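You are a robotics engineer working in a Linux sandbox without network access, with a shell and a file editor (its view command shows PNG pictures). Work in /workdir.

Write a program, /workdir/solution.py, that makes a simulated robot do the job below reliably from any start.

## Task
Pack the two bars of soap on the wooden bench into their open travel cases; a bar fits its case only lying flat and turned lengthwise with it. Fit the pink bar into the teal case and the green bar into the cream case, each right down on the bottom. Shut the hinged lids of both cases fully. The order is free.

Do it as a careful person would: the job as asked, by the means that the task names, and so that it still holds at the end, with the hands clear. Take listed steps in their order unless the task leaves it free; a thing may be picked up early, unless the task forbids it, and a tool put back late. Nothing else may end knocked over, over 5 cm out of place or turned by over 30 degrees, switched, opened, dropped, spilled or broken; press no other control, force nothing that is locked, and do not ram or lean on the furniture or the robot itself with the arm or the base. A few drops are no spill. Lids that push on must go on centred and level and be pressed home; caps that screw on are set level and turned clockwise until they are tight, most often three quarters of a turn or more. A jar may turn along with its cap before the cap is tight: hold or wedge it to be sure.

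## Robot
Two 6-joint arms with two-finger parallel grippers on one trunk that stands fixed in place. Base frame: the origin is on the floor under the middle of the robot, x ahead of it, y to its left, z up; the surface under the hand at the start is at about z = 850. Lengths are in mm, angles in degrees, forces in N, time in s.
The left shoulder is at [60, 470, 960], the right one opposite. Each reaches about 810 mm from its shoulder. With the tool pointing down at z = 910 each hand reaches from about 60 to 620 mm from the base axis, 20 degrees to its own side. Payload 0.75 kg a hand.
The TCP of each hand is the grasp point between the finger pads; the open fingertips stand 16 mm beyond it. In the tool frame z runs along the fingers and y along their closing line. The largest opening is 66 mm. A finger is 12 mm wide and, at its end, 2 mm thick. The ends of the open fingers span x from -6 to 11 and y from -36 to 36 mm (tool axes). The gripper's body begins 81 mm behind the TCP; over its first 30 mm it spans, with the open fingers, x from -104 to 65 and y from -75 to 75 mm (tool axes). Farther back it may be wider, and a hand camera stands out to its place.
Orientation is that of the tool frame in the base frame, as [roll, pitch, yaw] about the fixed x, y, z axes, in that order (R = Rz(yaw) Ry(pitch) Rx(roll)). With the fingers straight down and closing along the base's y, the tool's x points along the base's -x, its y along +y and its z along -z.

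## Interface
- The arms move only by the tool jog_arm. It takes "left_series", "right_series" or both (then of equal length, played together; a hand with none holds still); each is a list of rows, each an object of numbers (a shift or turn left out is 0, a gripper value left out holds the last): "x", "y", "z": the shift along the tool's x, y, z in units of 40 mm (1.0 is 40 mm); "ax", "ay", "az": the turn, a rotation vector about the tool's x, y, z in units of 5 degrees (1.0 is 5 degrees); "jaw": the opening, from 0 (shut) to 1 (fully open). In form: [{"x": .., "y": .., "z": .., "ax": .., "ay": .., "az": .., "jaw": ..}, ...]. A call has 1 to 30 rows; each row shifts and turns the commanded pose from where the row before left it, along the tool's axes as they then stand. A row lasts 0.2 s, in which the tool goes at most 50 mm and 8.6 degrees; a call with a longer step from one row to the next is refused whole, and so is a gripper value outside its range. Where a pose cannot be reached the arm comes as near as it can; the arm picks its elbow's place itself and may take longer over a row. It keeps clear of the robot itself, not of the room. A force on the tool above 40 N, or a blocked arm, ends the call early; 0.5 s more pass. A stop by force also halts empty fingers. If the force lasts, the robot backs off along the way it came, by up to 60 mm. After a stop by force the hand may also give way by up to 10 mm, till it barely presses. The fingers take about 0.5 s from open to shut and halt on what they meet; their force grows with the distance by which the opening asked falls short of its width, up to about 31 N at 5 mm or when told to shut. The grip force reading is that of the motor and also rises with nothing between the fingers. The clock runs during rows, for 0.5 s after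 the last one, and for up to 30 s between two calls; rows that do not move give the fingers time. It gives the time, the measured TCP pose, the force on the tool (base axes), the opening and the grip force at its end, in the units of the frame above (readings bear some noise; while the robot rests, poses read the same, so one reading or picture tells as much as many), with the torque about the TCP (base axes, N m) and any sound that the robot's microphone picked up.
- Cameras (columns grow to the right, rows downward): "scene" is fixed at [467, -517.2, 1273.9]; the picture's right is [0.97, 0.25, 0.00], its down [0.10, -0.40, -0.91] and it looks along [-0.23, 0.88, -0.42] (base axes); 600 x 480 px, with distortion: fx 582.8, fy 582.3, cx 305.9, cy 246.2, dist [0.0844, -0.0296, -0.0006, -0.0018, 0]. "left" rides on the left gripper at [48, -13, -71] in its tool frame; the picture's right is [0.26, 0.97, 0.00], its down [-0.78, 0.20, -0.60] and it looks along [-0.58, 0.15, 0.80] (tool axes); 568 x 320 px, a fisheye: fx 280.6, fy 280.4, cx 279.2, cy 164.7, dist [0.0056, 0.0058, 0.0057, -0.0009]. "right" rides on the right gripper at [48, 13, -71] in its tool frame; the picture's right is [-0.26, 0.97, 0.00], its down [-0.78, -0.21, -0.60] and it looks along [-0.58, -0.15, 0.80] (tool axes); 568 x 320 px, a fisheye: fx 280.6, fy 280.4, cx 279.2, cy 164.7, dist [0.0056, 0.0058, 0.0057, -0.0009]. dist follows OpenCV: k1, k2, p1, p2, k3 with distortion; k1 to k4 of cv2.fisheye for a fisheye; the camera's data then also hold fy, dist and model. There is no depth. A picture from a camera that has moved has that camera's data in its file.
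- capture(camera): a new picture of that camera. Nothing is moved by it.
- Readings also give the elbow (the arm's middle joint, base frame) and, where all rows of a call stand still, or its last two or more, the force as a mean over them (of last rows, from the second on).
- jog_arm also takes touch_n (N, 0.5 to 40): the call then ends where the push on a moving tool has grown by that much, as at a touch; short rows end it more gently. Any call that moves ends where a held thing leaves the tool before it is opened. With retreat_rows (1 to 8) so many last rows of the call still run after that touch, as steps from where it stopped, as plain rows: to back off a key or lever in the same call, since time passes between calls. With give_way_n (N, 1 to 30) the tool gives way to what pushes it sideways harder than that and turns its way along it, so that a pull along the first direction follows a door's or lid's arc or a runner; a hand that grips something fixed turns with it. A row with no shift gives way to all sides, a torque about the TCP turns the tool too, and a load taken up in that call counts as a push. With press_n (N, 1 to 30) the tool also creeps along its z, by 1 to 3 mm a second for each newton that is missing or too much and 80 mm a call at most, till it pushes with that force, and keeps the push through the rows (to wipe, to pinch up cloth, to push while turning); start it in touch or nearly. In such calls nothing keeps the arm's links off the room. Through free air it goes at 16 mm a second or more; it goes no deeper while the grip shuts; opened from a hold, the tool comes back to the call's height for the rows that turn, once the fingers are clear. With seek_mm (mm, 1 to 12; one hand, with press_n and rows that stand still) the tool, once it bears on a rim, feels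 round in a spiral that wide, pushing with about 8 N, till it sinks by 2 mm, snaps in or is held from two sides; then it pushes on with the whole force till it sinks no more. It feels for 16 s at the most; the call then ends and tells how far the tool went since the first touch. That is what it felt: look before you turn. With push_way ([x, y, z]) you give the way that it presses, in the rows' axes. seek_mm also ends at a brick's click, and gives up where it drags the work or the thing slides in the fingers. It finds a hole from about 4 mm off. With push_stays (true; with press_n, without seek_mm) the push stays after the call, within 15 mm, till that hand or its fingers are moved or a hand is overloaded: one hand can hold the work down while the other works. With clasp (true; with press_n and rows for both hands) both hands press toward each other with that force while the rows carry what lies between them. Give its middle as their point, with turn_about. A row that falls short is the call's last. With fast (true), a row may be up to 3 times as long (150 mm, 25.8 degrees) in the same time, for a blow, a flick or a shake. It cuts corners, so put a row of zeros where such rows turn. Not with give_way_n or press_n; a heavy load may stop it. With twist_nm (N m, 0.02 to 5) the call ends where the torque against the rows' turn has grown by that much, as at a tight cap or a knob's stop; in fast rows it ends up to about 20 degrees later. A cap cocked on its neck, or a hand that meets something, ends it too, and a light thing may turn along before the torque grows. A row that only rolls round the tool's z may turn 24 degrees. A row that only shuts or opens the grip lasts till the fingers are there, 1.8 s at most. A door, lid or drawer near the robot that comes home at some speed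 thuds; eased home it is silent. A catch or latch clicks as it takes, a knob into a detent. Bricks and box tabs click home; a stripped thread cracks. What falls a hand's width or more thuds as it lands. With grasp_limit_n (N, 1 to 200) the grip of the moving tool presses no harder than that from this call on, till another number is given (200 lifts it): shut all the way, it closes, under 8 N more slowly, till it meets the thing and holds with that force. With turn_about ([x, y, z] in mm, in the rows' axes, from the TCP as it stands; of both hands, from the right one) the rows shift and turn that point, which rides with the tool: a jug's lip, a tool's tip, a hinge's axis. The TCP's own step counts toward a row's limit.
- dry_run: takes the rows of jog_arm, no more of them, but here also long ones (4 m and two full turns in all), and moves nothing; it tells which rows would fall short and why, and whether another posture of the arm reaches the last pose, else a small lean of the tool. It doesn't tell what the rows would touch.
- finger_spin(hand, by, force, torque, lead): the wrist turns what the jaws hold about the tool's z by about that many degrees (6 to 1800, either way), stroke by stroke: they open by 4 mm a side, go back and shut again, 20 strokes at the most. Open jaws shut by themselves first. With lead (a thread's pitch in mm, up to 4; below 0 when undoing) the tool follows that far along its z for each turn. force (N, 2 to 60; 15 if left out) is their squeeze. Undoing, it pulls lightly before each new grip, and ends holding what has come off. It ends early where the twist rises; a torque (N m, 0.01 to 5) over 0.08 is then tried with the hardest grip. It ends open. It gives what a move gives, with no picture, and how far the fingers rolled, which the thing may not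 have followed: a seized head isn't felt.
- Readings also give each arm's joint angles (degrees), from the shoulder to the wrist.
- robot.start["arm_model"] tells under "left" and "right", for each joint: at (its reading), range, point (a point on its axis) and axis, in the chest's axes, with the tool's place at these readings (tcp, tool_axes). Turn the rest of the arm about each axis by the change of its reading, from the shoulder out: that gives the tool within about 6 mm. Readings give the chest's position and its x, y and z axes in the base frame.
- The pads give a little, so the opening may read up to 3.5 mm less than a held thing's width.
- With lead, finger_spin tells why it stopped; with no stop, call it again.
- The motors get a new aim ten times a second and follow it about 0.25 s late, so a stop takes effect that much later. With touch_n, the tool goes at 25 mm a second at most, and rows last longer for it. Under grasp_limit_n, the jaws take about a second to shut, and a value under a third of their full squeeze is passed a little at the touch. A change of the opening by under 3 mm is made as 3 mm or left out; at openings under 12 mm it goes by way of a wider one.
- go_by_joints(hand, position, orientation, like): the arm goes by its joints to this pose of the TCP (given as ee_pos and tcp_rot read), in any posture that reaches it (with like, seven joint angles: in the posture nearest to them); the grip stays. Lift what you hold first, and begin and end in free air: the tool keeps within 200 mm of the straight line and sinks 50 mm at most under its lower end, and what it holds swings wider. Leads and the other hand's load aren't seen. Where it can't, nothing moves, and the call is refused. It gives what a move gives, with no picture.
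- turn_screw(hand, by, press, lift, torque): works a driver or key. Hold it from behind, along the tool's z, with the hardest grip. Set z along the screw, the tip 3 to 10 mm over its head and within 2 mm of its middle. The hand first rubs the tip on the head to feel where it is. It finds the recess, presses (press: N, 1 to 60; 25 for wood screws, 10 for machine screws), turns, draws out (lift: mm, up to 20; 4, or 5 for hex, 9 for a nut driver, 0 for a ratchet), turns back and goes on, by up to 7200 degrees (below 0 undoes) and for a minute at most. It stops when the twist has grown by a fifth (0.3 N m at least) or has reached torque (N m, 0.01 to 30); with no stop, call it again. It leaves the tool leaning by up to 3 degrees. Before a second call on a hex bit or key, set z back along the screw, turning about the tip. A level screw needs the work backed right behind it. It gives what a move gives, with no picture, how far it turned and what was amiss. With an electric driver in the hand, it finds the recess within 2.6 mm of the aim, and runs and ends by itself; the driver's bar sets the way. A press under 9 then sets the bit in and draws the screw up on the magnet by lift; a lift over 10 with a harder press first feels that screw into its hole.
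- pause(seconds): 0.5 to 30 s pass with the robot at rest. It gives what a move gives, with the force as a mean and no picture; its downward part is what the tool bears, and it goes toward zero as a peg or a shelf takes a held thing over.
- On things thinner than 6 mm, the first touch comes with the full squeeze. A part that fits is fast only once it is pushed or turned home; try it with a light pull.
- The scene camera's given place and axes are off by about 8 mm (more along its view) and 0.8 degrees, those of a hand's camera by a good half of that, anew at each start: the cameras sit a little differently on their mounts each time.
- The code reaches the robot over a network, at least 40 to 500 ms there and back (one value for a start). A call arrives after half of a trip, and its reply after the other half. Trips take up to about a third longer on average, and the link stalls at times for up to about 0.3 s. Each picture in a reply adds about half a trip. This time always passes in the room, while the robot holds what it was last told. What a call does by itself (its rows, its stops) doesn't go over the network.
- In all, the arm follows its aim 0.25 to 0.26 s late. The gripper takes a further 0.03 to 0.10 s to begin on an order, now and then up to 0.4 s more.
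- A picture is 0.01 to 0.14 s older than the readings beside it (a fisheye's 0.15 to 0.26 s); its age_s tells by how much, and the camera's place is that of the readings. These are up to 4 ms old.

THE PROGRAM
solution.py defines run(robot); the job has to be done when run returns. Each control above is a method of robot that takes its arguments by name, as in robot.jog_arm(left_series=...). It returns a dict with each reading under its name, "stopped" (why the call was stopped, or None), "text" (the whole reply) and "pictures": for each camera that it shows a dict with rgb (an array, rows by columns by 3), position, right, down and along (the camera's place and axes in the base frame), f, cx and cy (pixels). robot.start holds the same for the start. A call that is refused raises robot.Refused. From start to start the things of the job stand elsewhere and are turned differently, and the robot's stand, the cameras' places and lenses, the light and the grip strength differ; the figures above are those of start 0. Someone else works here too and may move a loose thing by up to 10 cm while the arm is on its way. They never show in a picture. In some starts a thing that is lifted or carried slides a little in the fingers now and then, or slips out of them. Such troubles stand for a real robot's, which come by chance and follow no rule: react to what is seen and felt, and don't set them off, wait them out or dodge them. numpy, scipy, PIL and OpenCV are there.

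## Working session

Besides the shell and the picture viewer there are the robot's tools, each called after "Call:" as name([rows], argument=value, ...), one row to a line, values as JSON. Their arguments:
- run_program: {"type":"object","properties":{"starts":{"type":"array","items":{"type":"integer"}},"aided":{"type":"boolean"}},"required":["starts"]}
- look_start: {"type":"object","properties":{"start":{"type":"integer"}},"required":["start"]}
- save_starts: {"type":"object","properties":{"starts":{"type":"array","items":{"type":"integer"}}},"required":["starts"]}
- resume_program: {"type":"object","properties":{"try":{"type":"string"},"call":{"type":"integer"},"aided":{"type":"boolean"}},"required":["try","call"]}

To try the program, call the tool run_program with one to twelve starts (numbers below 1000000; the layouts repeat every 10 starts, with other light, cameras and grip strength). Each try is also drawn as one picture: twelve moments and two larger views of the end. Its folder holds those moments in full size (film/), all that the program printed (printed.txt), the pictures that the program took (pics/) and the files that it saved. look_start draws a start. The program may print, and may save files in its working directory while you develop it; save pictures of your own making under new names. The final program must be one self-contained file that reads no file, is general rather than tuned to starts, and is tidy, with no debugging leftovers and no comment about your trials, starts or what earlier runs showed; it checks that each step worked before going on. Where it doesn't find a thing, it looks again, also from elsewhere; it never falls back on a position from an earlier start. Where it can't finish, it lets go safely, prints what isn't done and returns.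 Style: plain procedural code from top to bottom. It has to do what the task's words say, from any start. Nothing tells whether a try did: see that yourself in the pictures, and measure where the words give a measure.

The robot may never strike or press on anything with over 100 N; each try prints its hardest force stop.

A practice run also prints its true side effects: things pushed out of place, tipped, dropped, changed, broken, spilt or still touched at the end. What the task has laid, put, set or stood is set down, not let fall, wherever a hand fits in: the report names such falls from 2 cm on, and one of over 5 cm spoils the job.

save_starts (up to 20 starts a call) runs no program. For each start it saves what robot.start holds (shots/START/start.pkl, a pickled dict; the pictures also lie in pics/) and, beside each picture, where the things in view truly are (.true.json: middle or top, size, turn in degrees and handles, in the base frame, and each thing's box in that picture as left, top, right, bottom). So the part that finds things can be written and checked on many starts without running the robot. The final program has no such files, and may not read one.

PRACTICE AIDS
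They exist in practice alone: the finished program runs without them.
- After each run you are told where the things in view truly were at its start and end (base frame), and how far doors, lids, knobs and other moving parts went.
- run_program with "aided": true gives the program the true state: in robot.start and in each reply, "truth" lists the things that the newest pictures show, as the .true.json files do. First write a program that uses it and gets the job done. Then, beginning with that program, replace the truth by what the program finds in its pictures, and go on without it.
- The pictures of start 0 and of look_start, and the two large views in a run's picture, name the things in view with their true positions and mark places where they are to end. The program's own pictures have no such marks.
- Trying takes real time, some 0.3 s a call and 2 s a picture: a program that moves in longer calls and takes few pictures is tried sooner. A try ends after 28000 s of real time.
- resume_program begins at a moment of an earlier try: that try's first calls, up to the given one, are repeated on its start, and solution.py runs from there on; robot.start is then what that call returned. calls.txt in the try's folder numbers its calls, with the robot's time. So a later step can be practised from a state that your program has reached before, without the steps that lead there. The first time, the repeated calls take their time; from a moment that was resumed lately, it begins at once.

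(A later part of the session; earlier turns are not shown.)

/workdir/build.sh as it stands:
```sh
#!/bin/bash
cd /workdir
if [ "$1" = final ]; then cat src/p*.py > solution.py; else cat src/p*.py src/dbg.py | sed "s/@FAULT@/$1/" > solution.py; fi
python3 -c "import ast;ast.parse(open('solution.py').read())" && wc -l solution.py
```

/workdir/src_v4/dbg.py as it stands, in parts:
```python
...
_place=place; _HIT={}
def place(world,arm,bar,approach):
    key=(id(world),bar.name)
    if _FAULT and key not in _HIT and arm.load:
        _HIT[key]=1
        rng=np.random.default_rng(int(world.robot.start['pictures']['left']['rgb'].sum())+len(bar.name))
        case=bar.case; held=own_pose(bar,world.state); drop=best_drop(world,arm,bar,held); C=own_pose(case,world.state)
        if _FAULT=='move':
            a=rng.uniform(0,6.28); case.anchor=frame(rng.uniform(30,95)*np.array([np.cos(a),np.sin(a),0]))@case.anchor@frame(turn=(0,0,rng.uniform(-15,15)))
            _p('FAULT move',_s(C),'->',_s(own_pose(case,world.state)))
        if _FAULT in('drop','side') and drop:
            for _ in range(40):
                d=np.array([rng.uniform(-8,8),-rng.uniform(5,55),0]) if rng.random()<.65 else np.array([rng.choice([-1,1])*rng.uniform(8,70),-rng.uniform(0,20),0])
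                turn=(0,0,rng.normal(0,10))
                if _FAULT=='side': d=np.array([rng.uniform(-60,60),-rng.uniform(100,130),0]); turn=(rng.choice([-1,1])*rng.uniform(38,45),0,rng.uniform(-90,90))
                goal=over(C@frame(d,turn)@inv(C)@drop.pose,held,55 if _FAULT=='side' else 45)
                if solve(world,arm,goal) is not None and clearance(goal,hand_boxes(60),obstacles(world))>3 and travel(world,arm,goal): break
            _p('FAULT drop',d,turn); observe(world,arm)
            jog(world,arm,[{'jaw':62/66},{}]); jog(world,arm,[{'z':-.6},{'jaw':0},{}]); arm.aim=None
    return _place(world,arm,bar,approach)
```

View /workdir/pics/m.png

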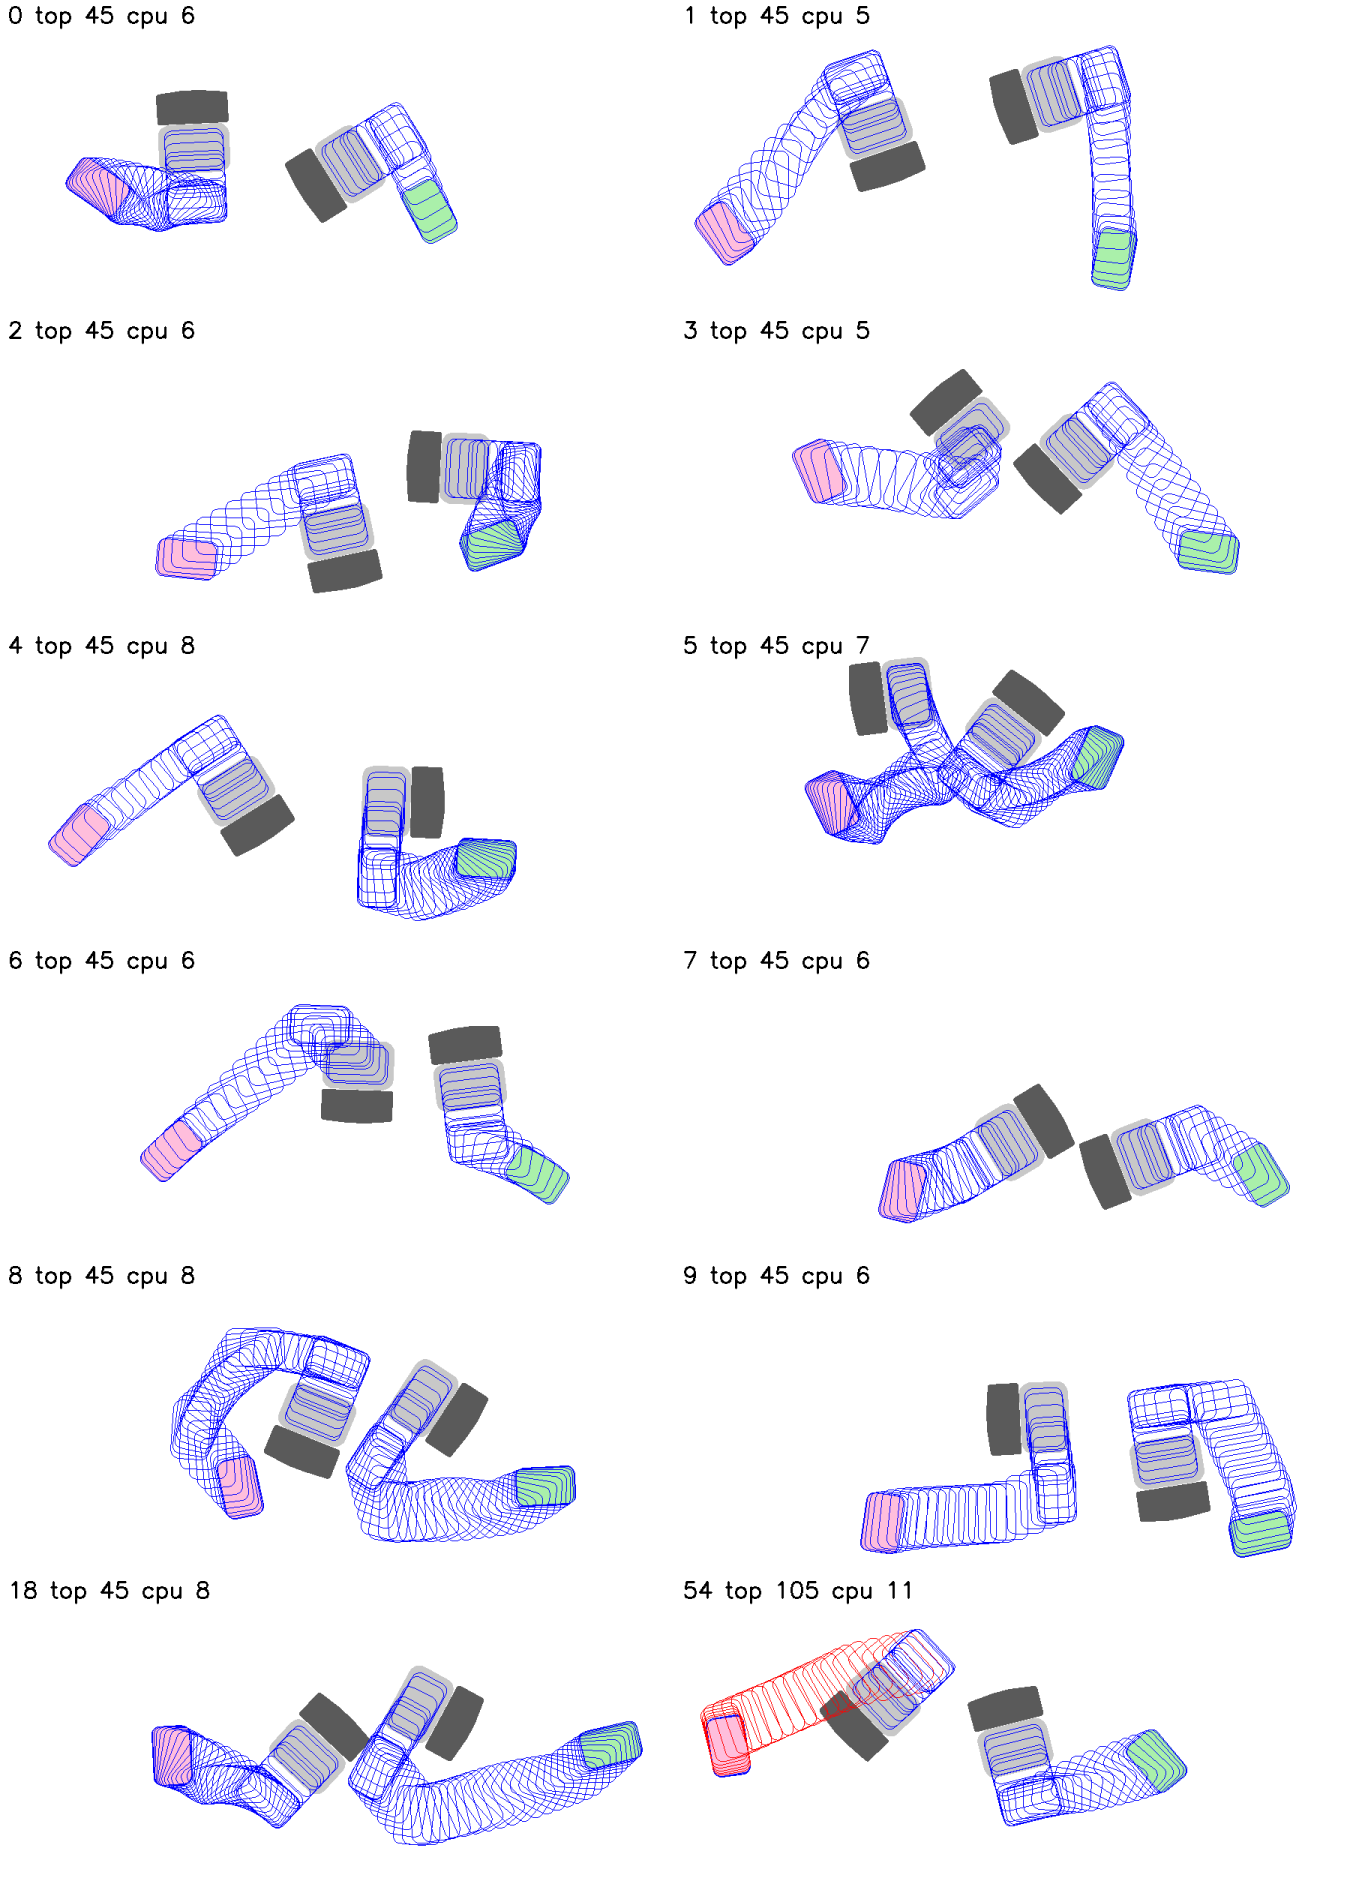

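```bash
cd /workdir && sed -i 's/def place(world,arm,bar,approach)/def place(world,arm,bar,far)/; s/return _place(world,arm,bar,approach)/return _place(world,arm,bar,far)/' src/dbg.py && ./build.sh
```

```text
1511 solution.py
```

Call:
run_program(starts=[41,42,43,44,45,46,47,48,49,50])

```text
start 41: the program ran to its end; ended at 307 s after 147 calls; force stops 0; side effects: none; picture: runs/018_start41/film.png
truly, at the start (base frame, mm): soap bar middle [308.0, 454.0, 863.0], turned -143.0 degrees; soap case top [449.0, 254.0, 854.0], turned 109.0 degrees; soap case lid middle [398.0, 237.0, 905.0], turned to 125.3 degrees (shut 0.0, open 130.0); soap bar middle [274.0, -66.0, 863.0], turned -11.0 degrees; soap case top [494.0, 17.0, 854.0], turned 18.0 degrees; soap case lid middle [477.0, 68.0, 905.0], turned to 125.3 degrees (shut 0.0, open 130.0); soap case middle [494.0, 17.0, 865.0], turned 18.0 degrees; soap case middle [449.0, 254.0, 865.0], turned 109.0 degrees; vitamin tablet middle [534.0, 253.0, 857.0], turned -90.0 degrees; vitamin tablet middle [534.0, 233.0, 857.0], turned -90.0 degrees; vitamin tablet middle [534.0, 213.0, 857.0], turned -90.0 degrees; tablet dish middle [545.0, 233.0, 857.0], turned -90.0 degrees; vitamin tablet middle [556.0, 253.0, 857.0], turned -90.0 degrees; vitamin tablet middle [556.0, 233.0, 857.0], turned -90.0 degrees; vitamin tablet middle [556.0, 213.0, 857.0], turned -90.0 degrees; crusher lever middle [655.0, -50.0, 968.0], turned to 85.0 degrees (shut 0.0, open 85.0)
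truly, at the end (base frame, mm): soap bar middle [449.0, 252.0, 867.0], turned 107.0 degrees; soap case lid middle [449.0, 255.0, 884.0], turned to -0.0 degrees (shut 0.0, open 130.0); soap bar middle [495.0, 16.0, 867.0], turned 18.0 degrees; soap case top [494.0, 17.0, 854.0], turned 18.0 degrees; soap case lid middle [494.0, 16.0, 884.0], turned to -0.0 degrees (shut 0.0, open 130.0); soap case middle [449.0, 254.0, 865.0], turned 109.0 degrees; rinse cup middle [560.0, -410.0, 893.0], turned -90.0 degrees; rechargeable battery middle [531.0, 585.0, 861.0], turned 180.0 degrees; rechargeable battery middle [552.0, 585.0, 861.0], turned 180.0 degrees; cell dish middle [562.0, 585.0, 858.0], turned -90.0 degrees; nail brush middle [560.0, -300.0, 867.0], turned 5.0 degrees; vitamin tablet middle [534.0, 253.0, 857.0], turned -90.0 degrees; rechargeable battery middle [573.0, 585.0, 861.0], turned 180.0 degrees; vitamin tablet middle [534.0, 233.0, 857.0], turned -90.0 degrees; vitamin tablet middle [556.0, 253.0, 857.0], turned -90.0 degrees; rechargeable battery middle [594.0, 585.0, 861.0], turned 180.0 degrees
truly, parts that move: soap case lid turns from 0 (shut) to 130 (open) degrees: 125.3 at the start, -0 to 125.7 on the way, -0 at the end; soap case lid turns from 0 (shut) to 130 (open) degrees: 125.3 at the start, -0 to 125.3 on the way, -0 at the end; crusher lever turns from 0 (shut) to 85 (open) degrees: 85 at the start, 85 to 85 on the way, 85 at the end; yellow monday lid turns from 0 (shut) to 115 (open) degrees: -0 at the start, -0 to -0 on the way, -0 at the end; yellow tuesday lid turns from 0 (shut) to 115 (open) degrees: -0 at the start, -0 to -0 on the way, -0 at the end; yellow wednesday lid turns from 0 (shut) to 115 (open) degrees: -0 at the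 start, -0 to -0 on the way, -0 at the end; yellow thursday lid turns from 0 (shut) to 115 (open) degrees: -0 at the start, -0 to -0 on the way, -0 at the end; yellow sunday lid turns from 0 (shut) to 115 (open) degrees: -0 at the start, -0 to -0 on the way, -0 at the end
cpu 16 calls 146 clock 307.0

start 42: the program ran to its end; ended at 334 s after 188 calls; force stops 0; side effects: none; picture: runs/018_start42/film.png
truly, at the start (base frame, mm): soap bar middle [294.0, 272.0, 863.0], turned 84.0 degrees; soap case top [331.0, 71.0, 854.0], turned 102.0 degrees; soap case lid middle [278.0, 60.0, 905.0], turned to 125.3 degrees (shut 0.0, open 130.0); soap bar middle [312.0, -135.0, 863.0], turned 110.0 degrees; soap case top [415.0, -100.0, 854.0], turned -3.0 degrees; soap case lid middle [417.0, -46.0, 905.0], turned to 125.3 degrees (shut 0.0, open 130.0); soap case middle [331.0, 71.0, 865.0], turned 102.0 degrees; vitamin tablet middle [421.0, 150.0, 857.0], turned -90.0 degrees; vitamin tablet middle [421.0, 130.0, 857.0], turned -90.0 degrees; vitamin tablet middle [421.0, 110.0, 857.0], turned -90.0 degrees; tablet dish middle [432.0, 130.0, 857.0], turned -90.0 degrees; vitamin tablet middle [443.0, 150.0, 857.0], turned -90.0 degrees; vitamin tablet middle [443.0, 130.0, 857.0], turned -90.0 degrees; vitamin tablet middle [443.0, 110.0, 857.0], turned -90.0 degrees; yellow tuesday lid middle [520.0, 160.0, 872.0], turned to -0.0 degrees (shut 0.0, open 115.0); yellow monday lid middle [520.0, 190.0, 872.0], turned to -0.0 degrees (shut 0.0, open 115.0)
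truly, at the end (base frame, mm): soap bar middle [332.0, 70.0, 867.0], turned 101.0 degrees; soap case top [331.0, 71.0, 854.0], turned 102.0 degrees; soap case lid middle [332.0, 71.0, 884.0], turned to 0.1 degrees (shut 0.0, open 130.0); soap bar middle [415.0, -101.0, 867.0], turned -3.0 degrees; soap case top [415.0, -100.0, 854.0], turned -3.0 degrees; soap case lid middle [415.0, -101.0, 884.0], turned to -0.0 degrees (shut 0.0, open 130.0); rinse cup middle [560.0, -460.0, 893.0], turned -90.0 degrees; rechargeable battery middle [531.0, 535.0, 861.0], turned 180.0 degrees; nail brush middle [560.0, -350.0, 867.0], turned 5.0 degrees; rechargeable battery middle [552.0, 535.0, 861.0], turned 180.0 degrees; cell dish middle [562.0, 535.0, 858.0], turned -90.0 degrees; rechargeable battery middle [573.0, 535.0, 861.0], turned 180.0 degrees; rechargeable battery middle [594.0, 535.0, 861.0], turned 180.0 degrees; sponge middle [560.0, -260.0, 866.0]; vitamin tablet middle [421.0, 150.0, 857.0], turned -90.0 degrees; yellow monday lid middle [520.0, 190.0, 872.0], turned to -0.0 degrees (shut 0.0, open 115.0)
truly, parts that move: soap case lid turns from 0 (shut) to 130 (open) degrees: 125.3 at the start, 0.1 to 125.3 on the way, 0.1 at the end; soap case lid turns from 0 (shut) to 130 (open) degrees: 125.3 at the start, -0 to 125.3 on the way, -0 at the end; yellow tuesday lid turns from 0 (shut) to 115 (open) degrees: -0 at the start, -0 to -0 on the way, -0 at the end; yellow monday lid turns from 0 (shut) to 115 (open) degrees: -0 at the start, -0 to -0 on the way, -0 at the end; yellow sunday lid turns from 0 (shut) to 115 (open) degrees: -0 at the start, -0 to -0 on the way, -0 at the end; yellow saturday lid turns from 0 (shut) to 115 (open) degrees: -0 at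 the start, -0 to -0 on the way, -0 at the end; yellow friday lid turns from 0 (shut) to 115 (open) degrees: -0 at the start, -0 to -0 on the way, -0 at the end; yellow thursday lid turns from 0 (shut) to 115 (open) degrees: -0 at the start, -0 to -0 on the way, -0 at the end
STOPPED #100 stopped in row 8 (right hand): the held thing left the tool; the commanded pose is now the measured one
STOPPED #122 stopped in row 8 (right hand): the held thing left the tool; the commanded pose is now the measured one
cpu 27 calls 188 clock 334.1

start 43: the program ran to its end; ended at 209 s after 129 calls; force stops 0; side effects: none; picture: runs/018_start43/film.png
truly, at the start (base frame, mm): soap bar middle [412.0, 328.0, 863.0], turned 24.0 degrees; soap case top [462.0, 124.0, 854.0], turned -50.0 degrees; soap case lid middle [503.0, 159.0, 905.0], turned to 125.3 degrees (shut 0.0, open 130.0); soap bar middle [303.0, -192.0, 863.0], turned -97.0 degrees; soap case top [438.0, -16.0, 854.0], turned 43.0 degrees; soap case lid middle [401.0, 23.0, 905.0], turned to 125.3 degrees (shut 0.0, open 130.0); soap case middle [438.0, -16.0, 865.0], turned 43.0 degrees; soap case middle [462.0, 124.0, 865.0], turned -50.0 degrees; vitamin tablet middle [569.0, 200.0, 857.0], turned -90.0 degrees; vitamin tablet middle [569.0, 180.0, 857.0], turned -90.0 degrees; tablet dish middle [580.0, 180.0, 857.0], turned -90.0 degrees; vitamin tablet middle [591.0, 200.0, 857.0], turned -90.0 degrees; vitamin tablet middle [591.0, 180.0, 857.0], turned -90.0 degrees; vitamin tablet middle [591.0, 160.0, 857.0], turned -90.0 degrees; sponge middle [560.0, -210.0, 866.0]; yellow monday lid middle [668.0, 240.0, 872.0], turned to -0.0 degrees (shut 0.0, open 115.0)
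truly, at the end (base frame, mm): soap case top [462.0, 124.0, 854.0], turned -50.0 degrees; soap case lid middle [462.0, 124.0, 884.0], turned to -0.0 degrees (shut 0.0, open 130.0); soap bar middle [436.0, -17.0, 867.0], turned -137.0 degrees; soap case top [437.0, -16.0, 854.0], turned 43.0 degrees; soap case lid middle [438.0, -17.0, 884.0], turned to -0.0 degrees (shut 0.0, open 130.0); rinse cup middle [560.0, -410.0, 893.0], turned -90.0 degrees; rechargeable battery middle [531.0, 585.0, 861.0], turned 180.0 degrees; rechargeable battery middle [552.0, 585.0, 861.0], turned 180.0 degrees; nail brush middle [560.0, -300.0, 867.0], turned 5.0 degrees; cell dish middle [562.0, 585.0, 858.0], turned -90.0 degrees; rechargeable battery middle [573.0, 585.0, 861.0], turned 180.0 degrees; rechargeable battery middle [594.0, 585.0, 861.0], turned 180.0 degrees; sponge middle [560.0, -210.0, 866.0]; soap case middle [462.0, 124.0, 865.0], turned -50.0 degrees; vitamin tablet middle [569.0, 200.0, 857.0], turned -90.0 degrees; vitamin tablet middle [569.0, 180.0, 857.0], turned -90.0 degrees
truly, parts that move: soap case lid turns from 0 (shut) to 130 (open) degrees: 125.3 at the start, 125.3 to 125.3 on the way, 125.3 at the end; soap case lid turns from 0 (shut) to 130 (open) degrees: 125.3 at the start, -0 to 125.6 on the way, -0 at the end; yellow monday lid turns from 0 (shut) to 115 (open) degrees: -0 at the start, -0 to -0 on the way, -0 at the end; crusher lever turns from 0 (shut) to 85 (open) degrees: 85 at the start, 85 to 85 on the way, 85 at the end; yellow wednesday lid turns from 0 (shut) to 115 (open) degrees: -0 at the start, -0 to -0 on the way, -0 at the end; yellow thursday lid turns from 0 (shut) to 115 (open) degrees: -0 at the start, -0 to -0 on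 the way, -0 at the end; yellow tuesday lid turns from 0 (shut) to 115 (open) degrees: -0 at the start, -0 to -0 on the way, -0 at the end; yellow friday lid turns from 0 (shut) to 115 (open) degrees: -0 at the start, -0 to -0 on the way, -0 at the end
cpu 14 calls 129 clock 209.3

start 44: the program ran to its end; ended at 225 s after 135 calls; force stops 0; side effects: none; picture: runs/018_start44/film.png
truly, at the start (base frame, mm): soap bar middle [346.0, 415.0, 863.0], turned 139.0 degrees; soap case top [405.0, 205.0, 854.0], turned 122.0 degrees; soap case lid middle [359.0, 177.0, 905.0], turned to 125.3 degrees (shut 0.0, open 130.0); soap bar middle [316.0, -129.0, 863.0], turned 87.0 degrees; soap case top [391.0, 5.0, 854.0], turned 179.0 degrees; soap case lid middle [390.0, -49.0, 905.0], turned to 125.3 degrees (shut 0.0, open 130.0); soap case middle [391.0, 5.0, 865.0], turned 179.0 degrees; soap case middle [405.0, 205.0, 865.0], turned 122.0 degrees; vitamin tablet middle [534.0, 162.0, 857.0], turned -90.0 degrees; vitamin tablet middle [534.0, 182.0, 857.0], turned -90.0 degrees; vitamin tablet middle [556.0, 162.0, 857.0], turned -90.0 degrees; tablet dish middle [545.0, 182.0, 857.0], turned -90.0 degrees; crusher lever middle [655.0, -100.0, 968.0], turned to 85.0 degrees (shut 0.0, open 85.0); vitamin tablet middle [534.0, 202.0, 857.0], turned -90.0 degrees; vitamin tablet middle [556.0, 182.0, 857.0], turned -90.0 degrees; yellow sunday lid middle [633.0, 62.0, 872.0], turned to -0.0 degrees (shut 0.0, open 115.0)
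truly, at the end (base frame, mm): soap bar middle [405.0, 205.0, 867.0], turned 122.0 degrees; soap case top [405.0, 205.0, 854.0], turned 122.0 degrees; soap case lid middle [405.0, 205.0, 884.0], turned to -0.0 degrees (shut 0.0, open 130.0); soap bar middle [392.0, 8.0, 867.0], turned -1.0 degrees; soap case top [391.0, 5.0, 854.0], turned 179.0 degrees; soap case lid middle [391.0, 6.0, 884.0], turned to -0.0 degrees (shut 0.0, open 130.0); rinse cup middle [560.0, -460.0, 893.0], turned -90.0 degrees; nail brush middle [560.0, -350.0, 867.0], turned 5.0 degrees; soap case middle [405.0, 205.0, 865.0], turned 122.0 degrees; sponge middle [560.0, -260.0, 866.0]; vitamin tablet middle [534.0, 202.0, 857.0], turned -90.0 degrees; vitamin tablet middle [534.0, 182.0, 857.0], turned -90.0 degrees; vitamin tablet middle [556.0, 202.0, 857.0], turned -90.0 degrees; tablet dish middle [545.0, 182.0, 857.0], turned -90.0 degrees
truly, parts that move: soap case lid turns from 0 (shut) to 130 (open) degrees: 125.3 at the start, -0 to 125.7 on the way, -0 at the end; soap case lid turns from 0 (shut) to 130 (open) degrees: 125.3 at the start, 125.3 to 125.3 on the way, 125.3 at the end; crusher lever turns from 0 (shut) to 85 (open) degrees: 85 at the start, 85 to 85 on the way, 85 at the end; yellow sunday lid turns from 0 (shut) to 115 (open) degrees: -0 at the start, -0 to -0 on the way, -0 at the end; yellow tuesday lid turns from 0 (shut) to 115 (open) degrees: -0 at the start, -0 to -0 on the way, -0 at the end; yellow monday lid turns from 0 (shut) to 115 (open) degrees: -0 at the start, -0 to -0 on the way, -0 at the end; yellow thursday lid turns from 0 (shut) to 115 (open) degrees: -0 at the start, -0 to -0 on the way, -0 at the end; yellow wednesday lid turns from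 0 (shut) to 115 (open) degrees: -0 at the start, -0 to -0 on the way, -0 at the end
cpu 17 calls 135 clock 224.6

start 45: the program ran to its end; ended at 283 s after 132 calls; force stops 0; side effects: none; picture: runs/018_start45/film.png
truly, at the start (base frame, mm): soap bar middle [390.0, 311.0, 863.0], turned -154.0 degrees; soap case top [535.0, 209.0, 854.0], turned 7.0 degrees; soap case lid middle [528.0, 262.0, 905.0], turned to 125.3 degrees (shut 0.0, open 130.0); soap bar middle [450.0, -44.0, 863.0], turned 157.0 degrees; soap case lid middle [523.0, 48.0, 905.0], turned to 125.3 degrees (shut 0.0, open 130.0); soap case middle [535.0, 209.0, 865.0], turned 7.0 degrees; soap case middle [481.0, 82.0, 865.0], turned -129.0 degrees; vitamin tablet middle [584.0, 279.0, 857.0], turned -90.0 degrees; vitamin tablet middle [584.0, 299.0, 857.0], turned -90.0 degrees; vitamin tablet middle [584.0, 319.0, 857.0], turned -90.0 degrees; tablet dish middle [595.0, 299.0, 857.0], turned -90.0 degrees; vitamin tablet middle [606.0, 279.0, 857.0], turned -90.0 degrees; vitamin tablet middle [606.0, 299.0, 857.0], turned -90.0 degrees; vitamin tablet middle [606.0, 319.0, 857.0], turned -90.0 degrees; yellow thursday lid middle [683.0, 269.0, 872.0], turned to -0.0 degrees (shut 0.0, open 115.0); yellow wednesday lid middle [683.0, 299.0, 872.0], turned to -0.0 degrees (shut 0.0, open 115.0)
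truly, at the end (base frame, mm): soap bar middle [535.0, 211.0, 867.0], turned 6.0 degrees; soap case top [535.0, 210.0, 854.0], turned 7.0 degrees; soap case lid middle [535.0, 210.0, 884.0], turned to -0.0 degrees (shut 0.0, open 130.0); soap bar middle [478.0, 83.0, 867.0], turned 52.0 degrees; soap case top [479.0, 82.0, 854.0], turned -130.0 degrees; soap case lid middle [479.0, 82.0, 884.0], turned to -0.0 degrees (shut 0.0, open 130.0); rinse cup middle [610.0, -460.0, 893.0], turned -90.0 degrees; vitamin tablet middle [584.0, 319.0, 857.0], turned -90.0 degrees; nail brush middle [610.0, -350.0, 867.0], turned 5.0 degrees; vitamin tablet middle [584.0, 299.0, 857.0], turned -90.0 degrees; vitamin tablet middle [584.0, 279.0, 857.0], turned -90.0 degrees; soap case middle [535.0, 210.0, 865.0], turned 7.0 degrees; vitamin tablet middle [606.0, 319.0, 857.0], turned -90.0 degrees; tablet dish middle [595.0, 299.0, 857.0], turned -90.0 degrees; vitamin tablet middle [606.0, 299.0, 857.0], turned -90.0 degrees; vitamin tablet middle [606.0, 279.0, 857.0], turned -90.0 degrees
truly, parts that move: soap case lid turns from 0 (shut) to 130 (open) degrees: 125.3 at the start, 125.3 to 125.3 on the way, 125.3 at the end; soap case lid turns from 0 (shut) to 130 (open) degrees: 125.3 at the start, 125.3 to 125.3 on the way, 125.3 at the end; yellow thursday lid turns from 0 (shut) to 115 (open) degrees: -0 at the start, -0 to -0 on the way, -0 at the end; yellow wednesday lid turns from 0 (shut) to 115 (open) degrees: -0 at the start, -0 to -0 on the way, -0 at the end; yellow friday lid turns from 0 (shut) to 115 (open) degrees: -0 at the start, -0 to -0 on the way, -0 at the end; yellow saturday lid turns from 0 (shut) to 115 (open) degrees: -0 at the start, -0 to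 -0 on the way, -0 at the end; first aid drawer slides from 0 (shut) to 328 (open) mm: 0 at the start, 0 to 0 on the way, 0 at the end; yellow tuesday lid turns from 0 (shut) to 115 (open) degrees: -0 at the start, -0 to -0 on the way, -0 at the end
cpu 19 calls 132 clock 282.6

start 46: the program ran to its end; ended at 224 s after 131 calls; force stops 0; side effects: none; picture: runs/018_start46/film.png
truly, at the start (base frame, mm): soap bar middle [345.0, 292.0, 863.0], turned 134.0 degrees; soap case top [460.0, 42.0, 854.0], turned 88.0 degrees; soap case lid middle [406.0, 44.0, 905.0], turned to 125.3 degrees (shut 0.0, open 130.0); soap bar middle [313.0, -197.0, 863.0], turned 56.0 degrees; soap case top [433.0, -107.0, 854.0], turned -83.0 degrees; soap case lid middle [486.0, -101.0, 905.0], turned to 125.3 degrees (shut 0.0, open 130.0); soap case middle [460.0, 42.0, 865.0], turned 88.0 degrees; soap case middle [433.0, -107.0, 865.0], turned -83.0 degrees; vitamin tablet middle [534.0, 99.0, 857.0], turned -90.0 degrees; vitamin tablet middle [534.0, 79.0, 857.0], turned -90.0 degrees; vitamin tablet middle [534.0, 59.0, 857.0], turned -90.0 degrees; tablet dish middle [545.0, 79.0, 857.0], turned -90.0 degrees; vitamin tablet middle [556.0, 99.0, 857.0], turned -90.0 degrees; vitamin tablet middle [556.0, 79.0, 857.0], turned -90.0 degrees; vitamin tablet middle [556.0, 59.0, 857.0], turned -90.0 degrees; yellow monday lid middle [633.0, 139.0, 872.0], turned to -0.0 degrees (shut 0.0, open 115.0)
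truly, at the end (base frame, mm): soap case top [460.0, 42.0, 854.0], turned 88.0 degrees; soap case lid middle [461.0, 42.0, 884.0], turned to -0.0 degrees (shut 0.0, open 130.0); soap bar middle [433.0, -107.0, 867.0], turned 97.0 degrees; soap case top [433.0, -107.0, 854.0], turned -83.0 degrees; soap case lid middle [433.0, -107.0, 884.0], turned to -0.0 degrees (shut 0.0, open 130.0); rinse cup middle [560.0, -460.0, 893.0], turned -90.0 degrees; nail brush middle [560.0, -350.0, 867.0], turned 5.0 degrees; sponge middle [560.0, -260.0, 866.0]; soap case middle [433.0, -107.0, 865.0], turned -83.0 degrees
truly, parts that move: soap case lid turns from 0 (shut) to 130 (open) degrees: 125.3 at the start, 125.3 to 125.3 on the way, 125.3 at the end; soap case lid turns from 0 (shut) to 130 (open) degrees: 125.3 at the start, -0 to 125.3 on the way, -0 at the end; yellow monday lid turns from 0 (shut) to 115 (open) degrees: -0 at the start, -0 to -0 on the way, -0 at the end; crusher lever turns from 0 (shut) to 85 (open) degrees: 85 at the start, 85 to 85 on the way, 85 at the end; travel drawer slides from 0 (shut) to 328 (open) mm: 0 at the start, 0 to 0 on the way, 0 at the end; yellow tuesday lid turns from 0 (shut) to 115 (open) degrees: -0 at the start, -0 to -0 on the way, -0 at the end; yellow wednesday lid turns from 0 (shut) to 115 (open) degrees: -0 at the start, -0 to -0 on the way, -0 at the end; yellow thursday lid turns from 0 (shut) to 115 (open) degrees: -0 at the start, -0 to -0 on the way, -0 at the end
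cpu 17 calls 131 clock 223.9

start 47: the program ran to its end; ended at 197 s after 123 calls; force stops 0; side effects: none; picture: runs/018_start47/film.png
truly, at the start (base frame, mm): soap bar middle [291.0, 217.0, 863.0], turned 166.0 degrees; soap case top [357.0, 74.0, 854.0], turned -149.0 degrees; soap case lid middle [385.0, 28.0, 905.0], turned to 125.3 degrees (shut 0.0, open 130.0); soap bar middle [313.0, -262.0, 863.0], turned 31.0 degrees; soap case top [337.0, -104.0, 854.0], turned 21.0 degrees; soap case lid middle [317.0, -54.0, 905.0], turned to 125.3 degrees (shut 0.0, open 130.0); soap case middle [357.0, 74.0, 865.0], turned -149.0 degrees; vitamin tablet middle [491.0, 130.0, 857.0], turned -90.0 degrees; vitamin tablet middle [491.0, 110.0, 857.0], turned -90.0 degrees; vitamin tablet middle [491.0, 150.0, 857.0], turned -90.0 degrees; soap case middle [337.0, -104.0, 865.0], turned 21.0 degrees; tablet dish middle [502.0, 130.0, 857.0], turned -90.0 degrees; vitamin tablet middle [513.0, 130.0, 857.0], turned -90.0 degrees; vitamin tablet middle [513.0, 110.0, 857.0], turned -90.0 degrees; vitamin tablet middle [513.0, 150.0, 857.0], turned -90.0 degrees; yellow wednesday lid middle [590.0, 130.0, 872.0], turned to -0.0 degrees (shut 0.0, open 115.0)
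truly, at the end (base frame, mm): soap bar middle [356.0, 75.0, 867.0], turned -150.0 degrees; soap case top [356.0, 75.0, 854.0], turned -149.0 degrees; soap case lid middle [356.0, 76.0, 884.0], turned to -0.0 degrees (shut 0.0, open 130.0); soap bar middle [337.0, -107.0, 867.0], turned 21.0 degrees; soap case top [337.0, -105.0, 854.0], turned 22.0 degrees; soap case lid middle [337.0, -106.0, 884.0], turned to 0.1 degrees (shut 0.0, open 130.0); rinse cup middle [560.0, -460.0, 893.0], turned -90.0 degrees; nail brush middle [560.0, -350.0, 867.0], turned 5.0 degrees; sponge middle [560.0, -260.0, 866.0]; soap case middle [337.0, -105.0, 865.0], turned 22.0 degrees; vitamin tablet middle [491.0, 150.0, 857.0], turned -90.0 degrees; vitamin tablet middle [513.0, 150.0, 857.0], turned -90.0 degrees; vitamin tablet middle [491.0, 130.0, 857.0], turned -90.0 degrees; soap case middle [356.0, 75.0, 865.0], turned -149.0 degrees
truly, parts that move: soap case lid turns from 0 (shut) to 130 (open) degrees: 125.3 at the start, 125.3 to 125.3 on the way, 125.3 at the end; soap case lid turns from 0 (shut) to 130 (open) degrees: 125.3 at the start, 125.3 to 125.3 on the way, 125.3 at the end; yellow wednesday lid turns from 0 (shut) to 115 (open) degrees: -0 at the start, -0 to -0 on the way, -0 at the end; crusher lever turns from 0 (shut) to 85 (open) degrees: 85 at the start, 85 to 85 on the way, 85 at the end; yellow saturday lid turns from 0 (shut) to 115 (open) degrees: -0 at the start, -0 to -0 on the way, -0 at the end; yellow monday lid turns from 0 (shut) to 115 (open) degrees: -0 at the start, -0 to -0 on the way, -0 at the end; first aid drawer slides from 0 (shut) to 328 (open) mm: 0 at the start, 0 to 0 on the way, 0 at the end; yellow tuesday lid turns from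 0 (shut) to 115 (open) degrees: -0 at the start, -0 to -0 on the way, -0 at the end
cpu 14 calls 123 clock 196.9

start 48: the program ran to its end; ended at 255 s after 135 calls; force stops 0; side effects: none; picture: runs/018_start48/film.png
truly, at the start (base frame, mm): soap bar middle [316.0, 199.0, 863.0], turned 12.0 degrees; soap case top [414.0, 97.0, 854.0], turned 68.0 degrees; soap case lid middle [364.0, 117.0, 905.0], turned to 125.3 degrees (shut 0.0, open 130.0); soap bar middle [319.0, -208.0, 863.0], turned 93.0 degrees; soap case top [436.0, -44.0, 854.0], turned 147.0 degrees; soap case lid middle [407.0, -89.0, 905.0], turned to 125.3 degrees (shut 0.0, open 130.0); soap case middle [436.0, -44.0, 865.0], turned 147.0 degrees; soap case middle [414.0, 97.0, 865.0], turned 68.0 degrees; vitamin tablet middle [534.0, 119.0, 857.0], turned -90.0 degrees; vitamin tablet middle [534.0, 79.0, 857.0], turned -90.0 degrees; vitamin tablet middle [534.0, 99.0, 857.0], turned -90.0 degrees; tablet dish middle [545.0, 99.0, 857.0], turned -90.0 degrees; vitamin tablet middle [556.0, 119.0, 857.0], turned -90.0 degrees; vitamin tablet middle [556.0, 79.0, 857.0], turned -90.0 degrees; vitamin tablet middle [556.0, 99.0, 857.0], turned -90.0 degrees; sponge middle [560.0, -260.0, 866.0]
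truly, at the end (base frame, mm): soap bar middle [414.0, 97.0, 867.0], turned -113.0 degrees; soap case top [415.0, 97.0, 854.0], turned 68.0 degrees; soap case lid middle [415.0, 96.0, 884.0], turned to -0.0 degrees (shut 0.0, open 130.0); soap bar middle [435.0, -43.0, 867.0], turned -33.0 degrees; soap case top [436.0, -44.0, 854.0], turned 147.0 degrees; soap case lid middle [436.0, -43.0, 884.0], turned to -0.0 degrees (shut 0.0, open 130.0); rinse cup middle [560.0, -460.0, 893.0], turned -90.0 degrees; nail brush middle [560.0, -350.0, 867.0], turned 5.0 degrees; sponge middle [560.0, -260.0, 866.0]; soap case middle [415.0, 97.0, 865.0], turned 68.0 degrees
truly, parts that move: soap case lid turns from 0 (shut) to 130 (open) degrees: 125.3 at the start, 125.3 to 125.3 on the way, 125.3 at the end; soap case lid turns from 0 (shut) to 130 (open) degrees: 125.3 at the start, -0 to 125.3 on the way, -0 at the end; crusher lever turns from 0 (shut) to 85 (open) degrees: 85 at the start, 85 to 85 on the way, 85 at the end; travel drawer slides from 0 (shut) to 328 (open) mm: 0 at the start, 0 to 0 on the way, 0 at the end; yellow monday lid turns from 0 (shut) to 115 (open) degrees: -0 at the start, -0 to -0 on the way, -0 at the end; yellow tuesday lid turns from 0 (shut) to 115 (open) degrees: -0 at the start, -0 to -0 on the way, -0 at the end; first aid drawer slides from 0 (shut) to 328 (open) mm: 0 at the start, 0 to 0 on the way, 0 at the end; yellow thursday lid turns from 0 (shut) to 115 (open) degrees: -0 at the start, -0 to -0 on the way, -0 at the end
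cpu 20 calls 135 clock 254.8

start 49: the program ran to its end; ended at 245 s after 129 calls; force stops 0; side effects: none; picture: runs/018_start49/film.png
truly, at the start (base frame, mm): soap bar middle [269.0, 244.0, 863.0], turned -8.0 degrees; soap case top [410.0, 27.0, 854.0], turned 3.0 degrees; soap case lid middle [407.0, 81.0, 905.0], turned to 125.3 degrees (shut 0.0, open 130.0); soap bar middle [254.0, -260.0, 863.0], turned -78.0 degrees; soap case top [351.0, -136.0, 854.0], turned 99.0 degrees; soap case lid middle [298.0, -145.0, 905.0], turned to 125.3 degrees (shut 0.0, open 130.0); soap case middle [351.0, -136.0, 865.0], turned 99.0 degrees; soap case middle [410.0, 27.0, 865.0], turned 3.0 degrees; vitamin tablet middle [417.0, 130.0, 857.0], turned -90.0 degrees; vitamin tablet middle [417.0, 150.0, 857.0], turned -90.0 degrees; tablet dish middle [428.0, 130.0, 857.0], turned -90.0 degrees; vitamin tablet middle [439.0, 130.0, 857.0], turned -90.0 degrees; vitamin tablet middle [439.0, 150.0, 857.0], turned -90.0 degrees; yellow friday lid middle [516.0, 70.0, 872.0], turned to -0.0 degrees (shut 0.0, open 115.0); yellow thursday lid middle [516.0, 100.0, 872.0], turned to -0.0 degrees (shut 0.0, open 115.0); yellow saturday lid middle [516.0, 40.0, 872.0], turned to -0.0 degrees (shut 0.0, open 115.0)
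truly, at the end (base frame, mm): soap bar middle [411.0, 30.0, 867.0], turned 3.0 degrees; soap case top [410.0, 26.0, 854.0], turned 3.0 degrees; soap case lid middle [410.0, 26.0, 884.0], turned to -0.0 degrees (shut 0.0, open 130.0); soap bar middle [355.0, -136.0, 867.0], turned -80.0 degrees; soap case top [352.0, -136.0, 854.0], turned 100.0 degrees; soap case lid middle [352.0, -136.0, 884.0], turned to -0.0 degrees (shut 0.0, open 130.0); rinse cup middle [560.0, -460.0, 893.0], turned -90.0 degrees; rechargeable battery middle [531.0, 535.0, 861.0], turned 180.0 degrees; nail brush middle [560.0, -350.0, 867.0], turned 5.0 degrees; rechargeable battery middle [552.0, 535.0, 861.0], turned 180.0 degrees; cell dish middle [562.0, 535.0, 858.0], turned -90.0 degrees; rechargeable battery middle [573.0, 535.0, 861.0], turned 180.0 degrees; soap case middle [352.0, -136.0, 865.0], turned 100.0 degrees; sponge middle [560.0, -260.0, 866.0]; rechargeable battery middle [594.0, 535.0, 861.0], turned 180.0 degrees; vitamin tablet middle [417.0, 150.0, 857.0], turned -90.0 degrees
truly, parts that move: soap case lid turns from 0 (shut) to 130 (open) degrees: 125.3 at the start, 125.3 to 125.3 on the way, 125.3 at the end; soap case lid turns from 0 (shut) to 130 (open) degrees: 125.3 at the start, 125.3 to 125.3 on the way, 125.3 at the end; yellow friday lid turns from 0 (shut) to 115 (open) degrees: -0 at the start, -0 to -0 on the way, -0 at the end; yellow thursday lid turns from 0 (shut) to 115 (open) degrees: -0 at the start, -0 to -0 on the way, -0 at the end; yellow saturday lid turns from 0 (shut) to 115 (open) degrees: -0 at the start, -0 to -0 on the way, -0 at the end; yellow sunday lid turns from 0 (shut) to 115 (open) degrees: -0 at the start, -0 to -0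 on the way, -0 at the end; crusher lever turns from 0 (shut) to 85 (open) degrees: 85 at the start, 85 to 85 on the way, 85 at the end; yellow monday lid turns from 0 (shut) to 115 (open) degrees: -0 at the start, -0 to -0 on the way, -0 at the end
cpu 15 calls 129 clock 245.1

start 50: the program ran to its end; ended at 299 s after 179 calls; force stops 0; side effects: none; picture: runs/018_start50/film.png
truly, at the start (base frame, mm): soap bar middle [371.0, 390.0, 863.0], turned -125.0 degrees; soap case top [422.0, 261.0, 854.0], turned -87.0 degrees; soap case lid middle [476.0, 264.0, 905.0], turned to 125.3 degrees (shut 0.0, open 130.0); soap bar middle [338.0, -53.0, 863.0], turned 29.0 degrees; soap case top [401.0, 53.0, 854.0], turned 32.0 degrees; soap case lid middle [372.0, 98.0, 905.0], turned to 125.3 degrees (shut 0.0, open 130.0); soap case middle [401.0, 53.0, 865.0], turned 32.0 degrees; soap case middle [422.0, 261.0, 865.0], turned -87.0 degrees; vitamin tablet middle [534.0, 262.0, 857.0], turned -90.0 degrees; vitamin tablet middle [534.0, 242.0, 857.0], turned -90.0 degrees; vitamin tablet middle [534.0, 222.0, 857.0], turned -90.0 degrees; tablet dish middle [545.0, 242.0, 857.0], turned -90.0 degrees; vitamin tablet middle [556.0, 262.0, 857.0], turned -90.0 degrees; vitamin tablet middle [556.0, 242.0, 857.0], turned -90.0 degrees; vitamin tablet middle [556.0, 222.0, 857.0], turned -90.0 degrees; crusher lever middle [655.0, -50.0, 968.0], turned to 85.0 degrees (shut 0.0, open 85.0)
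truly, at the end (base frame, mm): soap bar middle [422.0, 260.0, 867.0], turned 93.0 degrees; soap case top [422.0, 261.0, 854.0], turned -86.0 degrees; soap case lid middle [421.0, 261.0, 884.0], turned to 0.0 degrees (shut 0.0, open 130.0); soap bar middle [401.0, 52.0, 867.0], turned 32.0 degrees; soap case top [401.0, 52.0, 854.0], turned 32.0 degrees; soap case lid middle [401.0, 52.0, 884.0], turned to -0.0 degrees (shut 0.0, open 130.0); soap case middle [422.0, 261.0, 865.0], turned -86.0 degrees; rinse cup middle [560.0, -410.0, 893.0], turned -90.0 degrees; nail brush middle [560.0, -300.0, 867.0], turned 5.0 degrees; vitamin tablet middle [534.0, 262.0, 857.0], turned -90.0 degrees; vitamin tablet middle [534.0, 242.0, 857.0], turned -90.0 degrees; vitamin tablet middle [556.0, 262.0, 857.0], turned -90.0 degrees; tablet dish middle [545.0, 242.0, 857.0], turned -90.0 degrees; vitamin tablet middle [534.0, 222.0, 857.0], turned -90.0 degrees; vitamin tablet middle [556.0, 242.0, 857.0], turned -90.0 degrees; vitamin tablet middle [556.0, 222.0, 857.0], turned -90.0 degrees
truly, parts that move: soap case lid turns from 0 (shut) to 130 (open) degrees: 125.3 at the start, 0 to 125.3 on the way, 0 at the end; soap case lid turns from 0 (shut) to 130 (open) degrees: 125.3 at the start, 79.8 to 125.7 on the way, 79.8 at the end; crusher lever turns from 0 (shut) to 85 (open) degrees: 85 at the start, 85 to 85 on the way, 85 at the end; yellow monday lid turns from 0 (shut) to 115 (open) degrees: -0 at the start, -0 to -0 on the way, -0 at the end; yellow tuesday lid turns from 0 (shut) to 115 (open) degrees: -0 at the start, -0 to -0 on the way, -0 at the end; first aid drawer slides from 0 (shut) to 328 (open) mm: 0 at the start, 0 to 0 on the way, 0 at the end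; yellow wednesday lid turns from 0 (shut) to 115 (open) degrees: -0 at the start, -0 to -0 on the way, -0 at the end; yellow sunday lid turns from 0 (shut) to 115 (open) degrees: -0 at the start, -0 to -0 on the way, -0 at the end
STOPPED #27 stopped in row 8 (left hand): the held thing left the tool; the commanded pose is now the measured one
STOPPED #110 stopped in row 8 (right hand): the held thing left the tool; the commanded pose is now the measured one
cpu 23 calls 179 clock 298.5
```

```bash
cd /workdir && grep -h SEATED runs/018_start43/trace.txt runs/018_start46/trace.txt | uniq; for r in 018_start42 018_start50; do echo == $r; grep -n -B7 -A6 STOPPED runs/$r/trace.txt | sed -E 's/ +/ /g' | cut -c1-230; done
```

```text
SEATED True [ 0.   0.9 17.7] [0.  0.5 1.4]
 SEATED True [-0.   0.9 17.7] [0.  0.2 1.5]
SEATED True [-2.2  1.4 18.1] [-0.5 -0.6 -0.1]
 SEATED True [-1.   0.7 16.9] [-0.  -0.1  0.3]
SEATED True [ 2.2 -1.  18.4] [-1.1  0.5  1.1]
 SEATED True [ 2.2 -0.9 18.5] [-0.8  0.6  1.1]
SEATED True [ 0.8 -0.3 17.3] [ 0.8 -0.7  0.5]
 SEATED True [ 0.7  0.  16.9] [ 0.5 -0.3  0.4]
== 018_start42
145- step [ 301.5 -133.5 905.7]y-71 -> True miss [-0.2 -0.6 0.6] F [1.7 0.9 6.3] #94
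146- obs34 #95 teal 0.56/0.76/0.8 | green 0.92/1.00/0.7 | cream 0.35/0.94/1.6 lid-2.1 lid125.8 
147- step [ 301.5 -133.5 889.7]y-71 -> True miss [-0.3 -0.3 0.7] F [1.4 2. 6.2] #96
148- obs35 #97 teal 0.40/0.78/0.9 | green 0.93/1.00/0.8 | cream 0.25/0.79/1.2 lid-2.1 lid125.8 
149- step [ 301.5 -133.5 877.7]y-71 -> True miss [-0.6 0.4 -0.1] F [1.4 2.6 6.6] #98
150- set_gap right 0 -> None gap 49.3
151- lift right
152: STOPPED #100 stopped in row 8 (right hand): the held thing left the tool; the commanded pose is now the measured one
153- step [ 300.9 -133.4 922.7]y-71 -> False miss [ 0.6 -0.2 -1. ] F [-1. -2. -0.4] #100
154- = lift False
155- = pick False
156- set_gap right 66.0 -> None gap 65.9
157- anchor_aim right -> None gap 65.9
158- step [ 301.4 -133.6 971.7]y-70 -> True miss [-0.4 0.6 -0.4] F [ 1.6 2.1 -7.8] #103
--
184- step [ 303.6 -134.7 905.2]y-68 -> True miss [-0.3 -0.3 -0.1] F [0.8 2.9 5.6] #116
185- obs42 #117 teal 0.55/0.69/0.6 | cream 0.37/0.87/0.9 | green 0.91/1.00/0.8 lid-1.6 lid125.6 
186- step [ 303.4 -134.8 889.2]y-68 -> True miss [-0.3 0.2 -0.7] F [1.3 2.3 5.9] #118
187- obs43 #119 teal 0.39/0.75/0.5 | cream 0.25/0.82/1.0 | green 0.92/1.00/0.8 lid-1.6 lid125.6 
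188- step [ 303.3 -134.7 877.2]y-68 -> True miss [0.2 0.7 0.3] F [2.4 1.9 5.7] #120
189- set_gap right 0 -> None gap 49.3
190- lift right
191: STOPPED #122 stopped in row 8 (right hand): the held thing left the tool; the commanded pose is now the measured one
192- step [ 303.6 -134. 923.4]y-68 -> False miss [1. 0.2 0.8] F [-1.7 -1.8 -1.5] #122
193- = lift False
194- = pick False
195- set_gap right 66.0 -> None gap 65.9
196- anchor_aim right -> None gap 65.9
197- step [ 304.7 -133.8 971.7]y-68 -> True miss [-0.4 1. 0.7] F [ 1. 0.9 -9. ] #125
== 018_start50
26- step [373.3 394.7 905.7]y-125 -> True miss [ 0.1 -0.2 -1.2] F [2.5 0.7 6.9] #21
27- obs7 #22 pink 1.00/1.00/1.6 | teal 0.11/0.86/0.4 lid124.7 
28- step [373.7 394.6 889.7]y-125 -> True miss [-0.1 0. 0.7] F [ 1.5 -1. 6.2] #23
29- obs8 #24 pink 1.00/1.00/2.0 lid124.6 
30- step [374.2 394.6 877.7]y-125 -> True miss [-0.4 0.3 0.1] F [ 0.9 -0.4 6.9] #25
31- set_gap left 0 -> None gap 49.3
32- lift left
33: STOPPED #27 stopped in row 8 (left hand): the held thing left the tool; the commanded pose is now the measured one
34- step [374.1 395.2 922.9]y-125 -> False miss [ 2.6 -0.8 1.3] F [ 4.1 -0.4 1.8] #27
35- = lift False
36- = pick False
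37- set_gap left 66.0 -> None gap 65.5
38- anchor_aim left -> None gap 65.5
39- step [376.6 394.5 971.7]y-125 -> True miss [0.4 0.6 0.3] F [ 1.1 0.1 -9.1] #30
--
155- step [333.7 -53.7 907.6]y-151 -> True miss [0.9 0.6 2.6] F [ 1.4 1.5 -8.7] #104
156- obs35 #105 green 0.68/0.99/0.7 | cream 0.22/0.95/1.2 lid125.0 
157- step [333.6 -53.6 891.6]y-151 -> True miss [ 0.7 0.4 -0. ] F [ 0.4 -0.3 5. ] #106
158- obs36 #107 green 0.77/1.00/2.0 | cream 0.23/1.00/0.5 lid125.0 
159- step [333.7 -53.7 879.6]y-151 -> True miss [ 0.7 1.1 -0.9] F [0. 1.9 5.8] #108
160- set_gap right 0 -> None gap 49.3
161- lift right
162: STOPPED #110 stopped in row 8 (right hand): the held thing left the tool; the commanded pose is now the measured one
163- step [334.2 -53. 923.9]y-151 -> False miss [0.1 1.8 0.1] F [-0.6 -1. 0.2] #110
164- = lift False
165- = pick False
166- set_gap right 66.0 -> None gap 66.1
167- anchor_aim right -> None gap 66.1
168- step [334.3 -51.3 971.9]y-151 -> True miss [1.1 0.9 1.1] F [ 1.5 1.8 -8.9] #113
```

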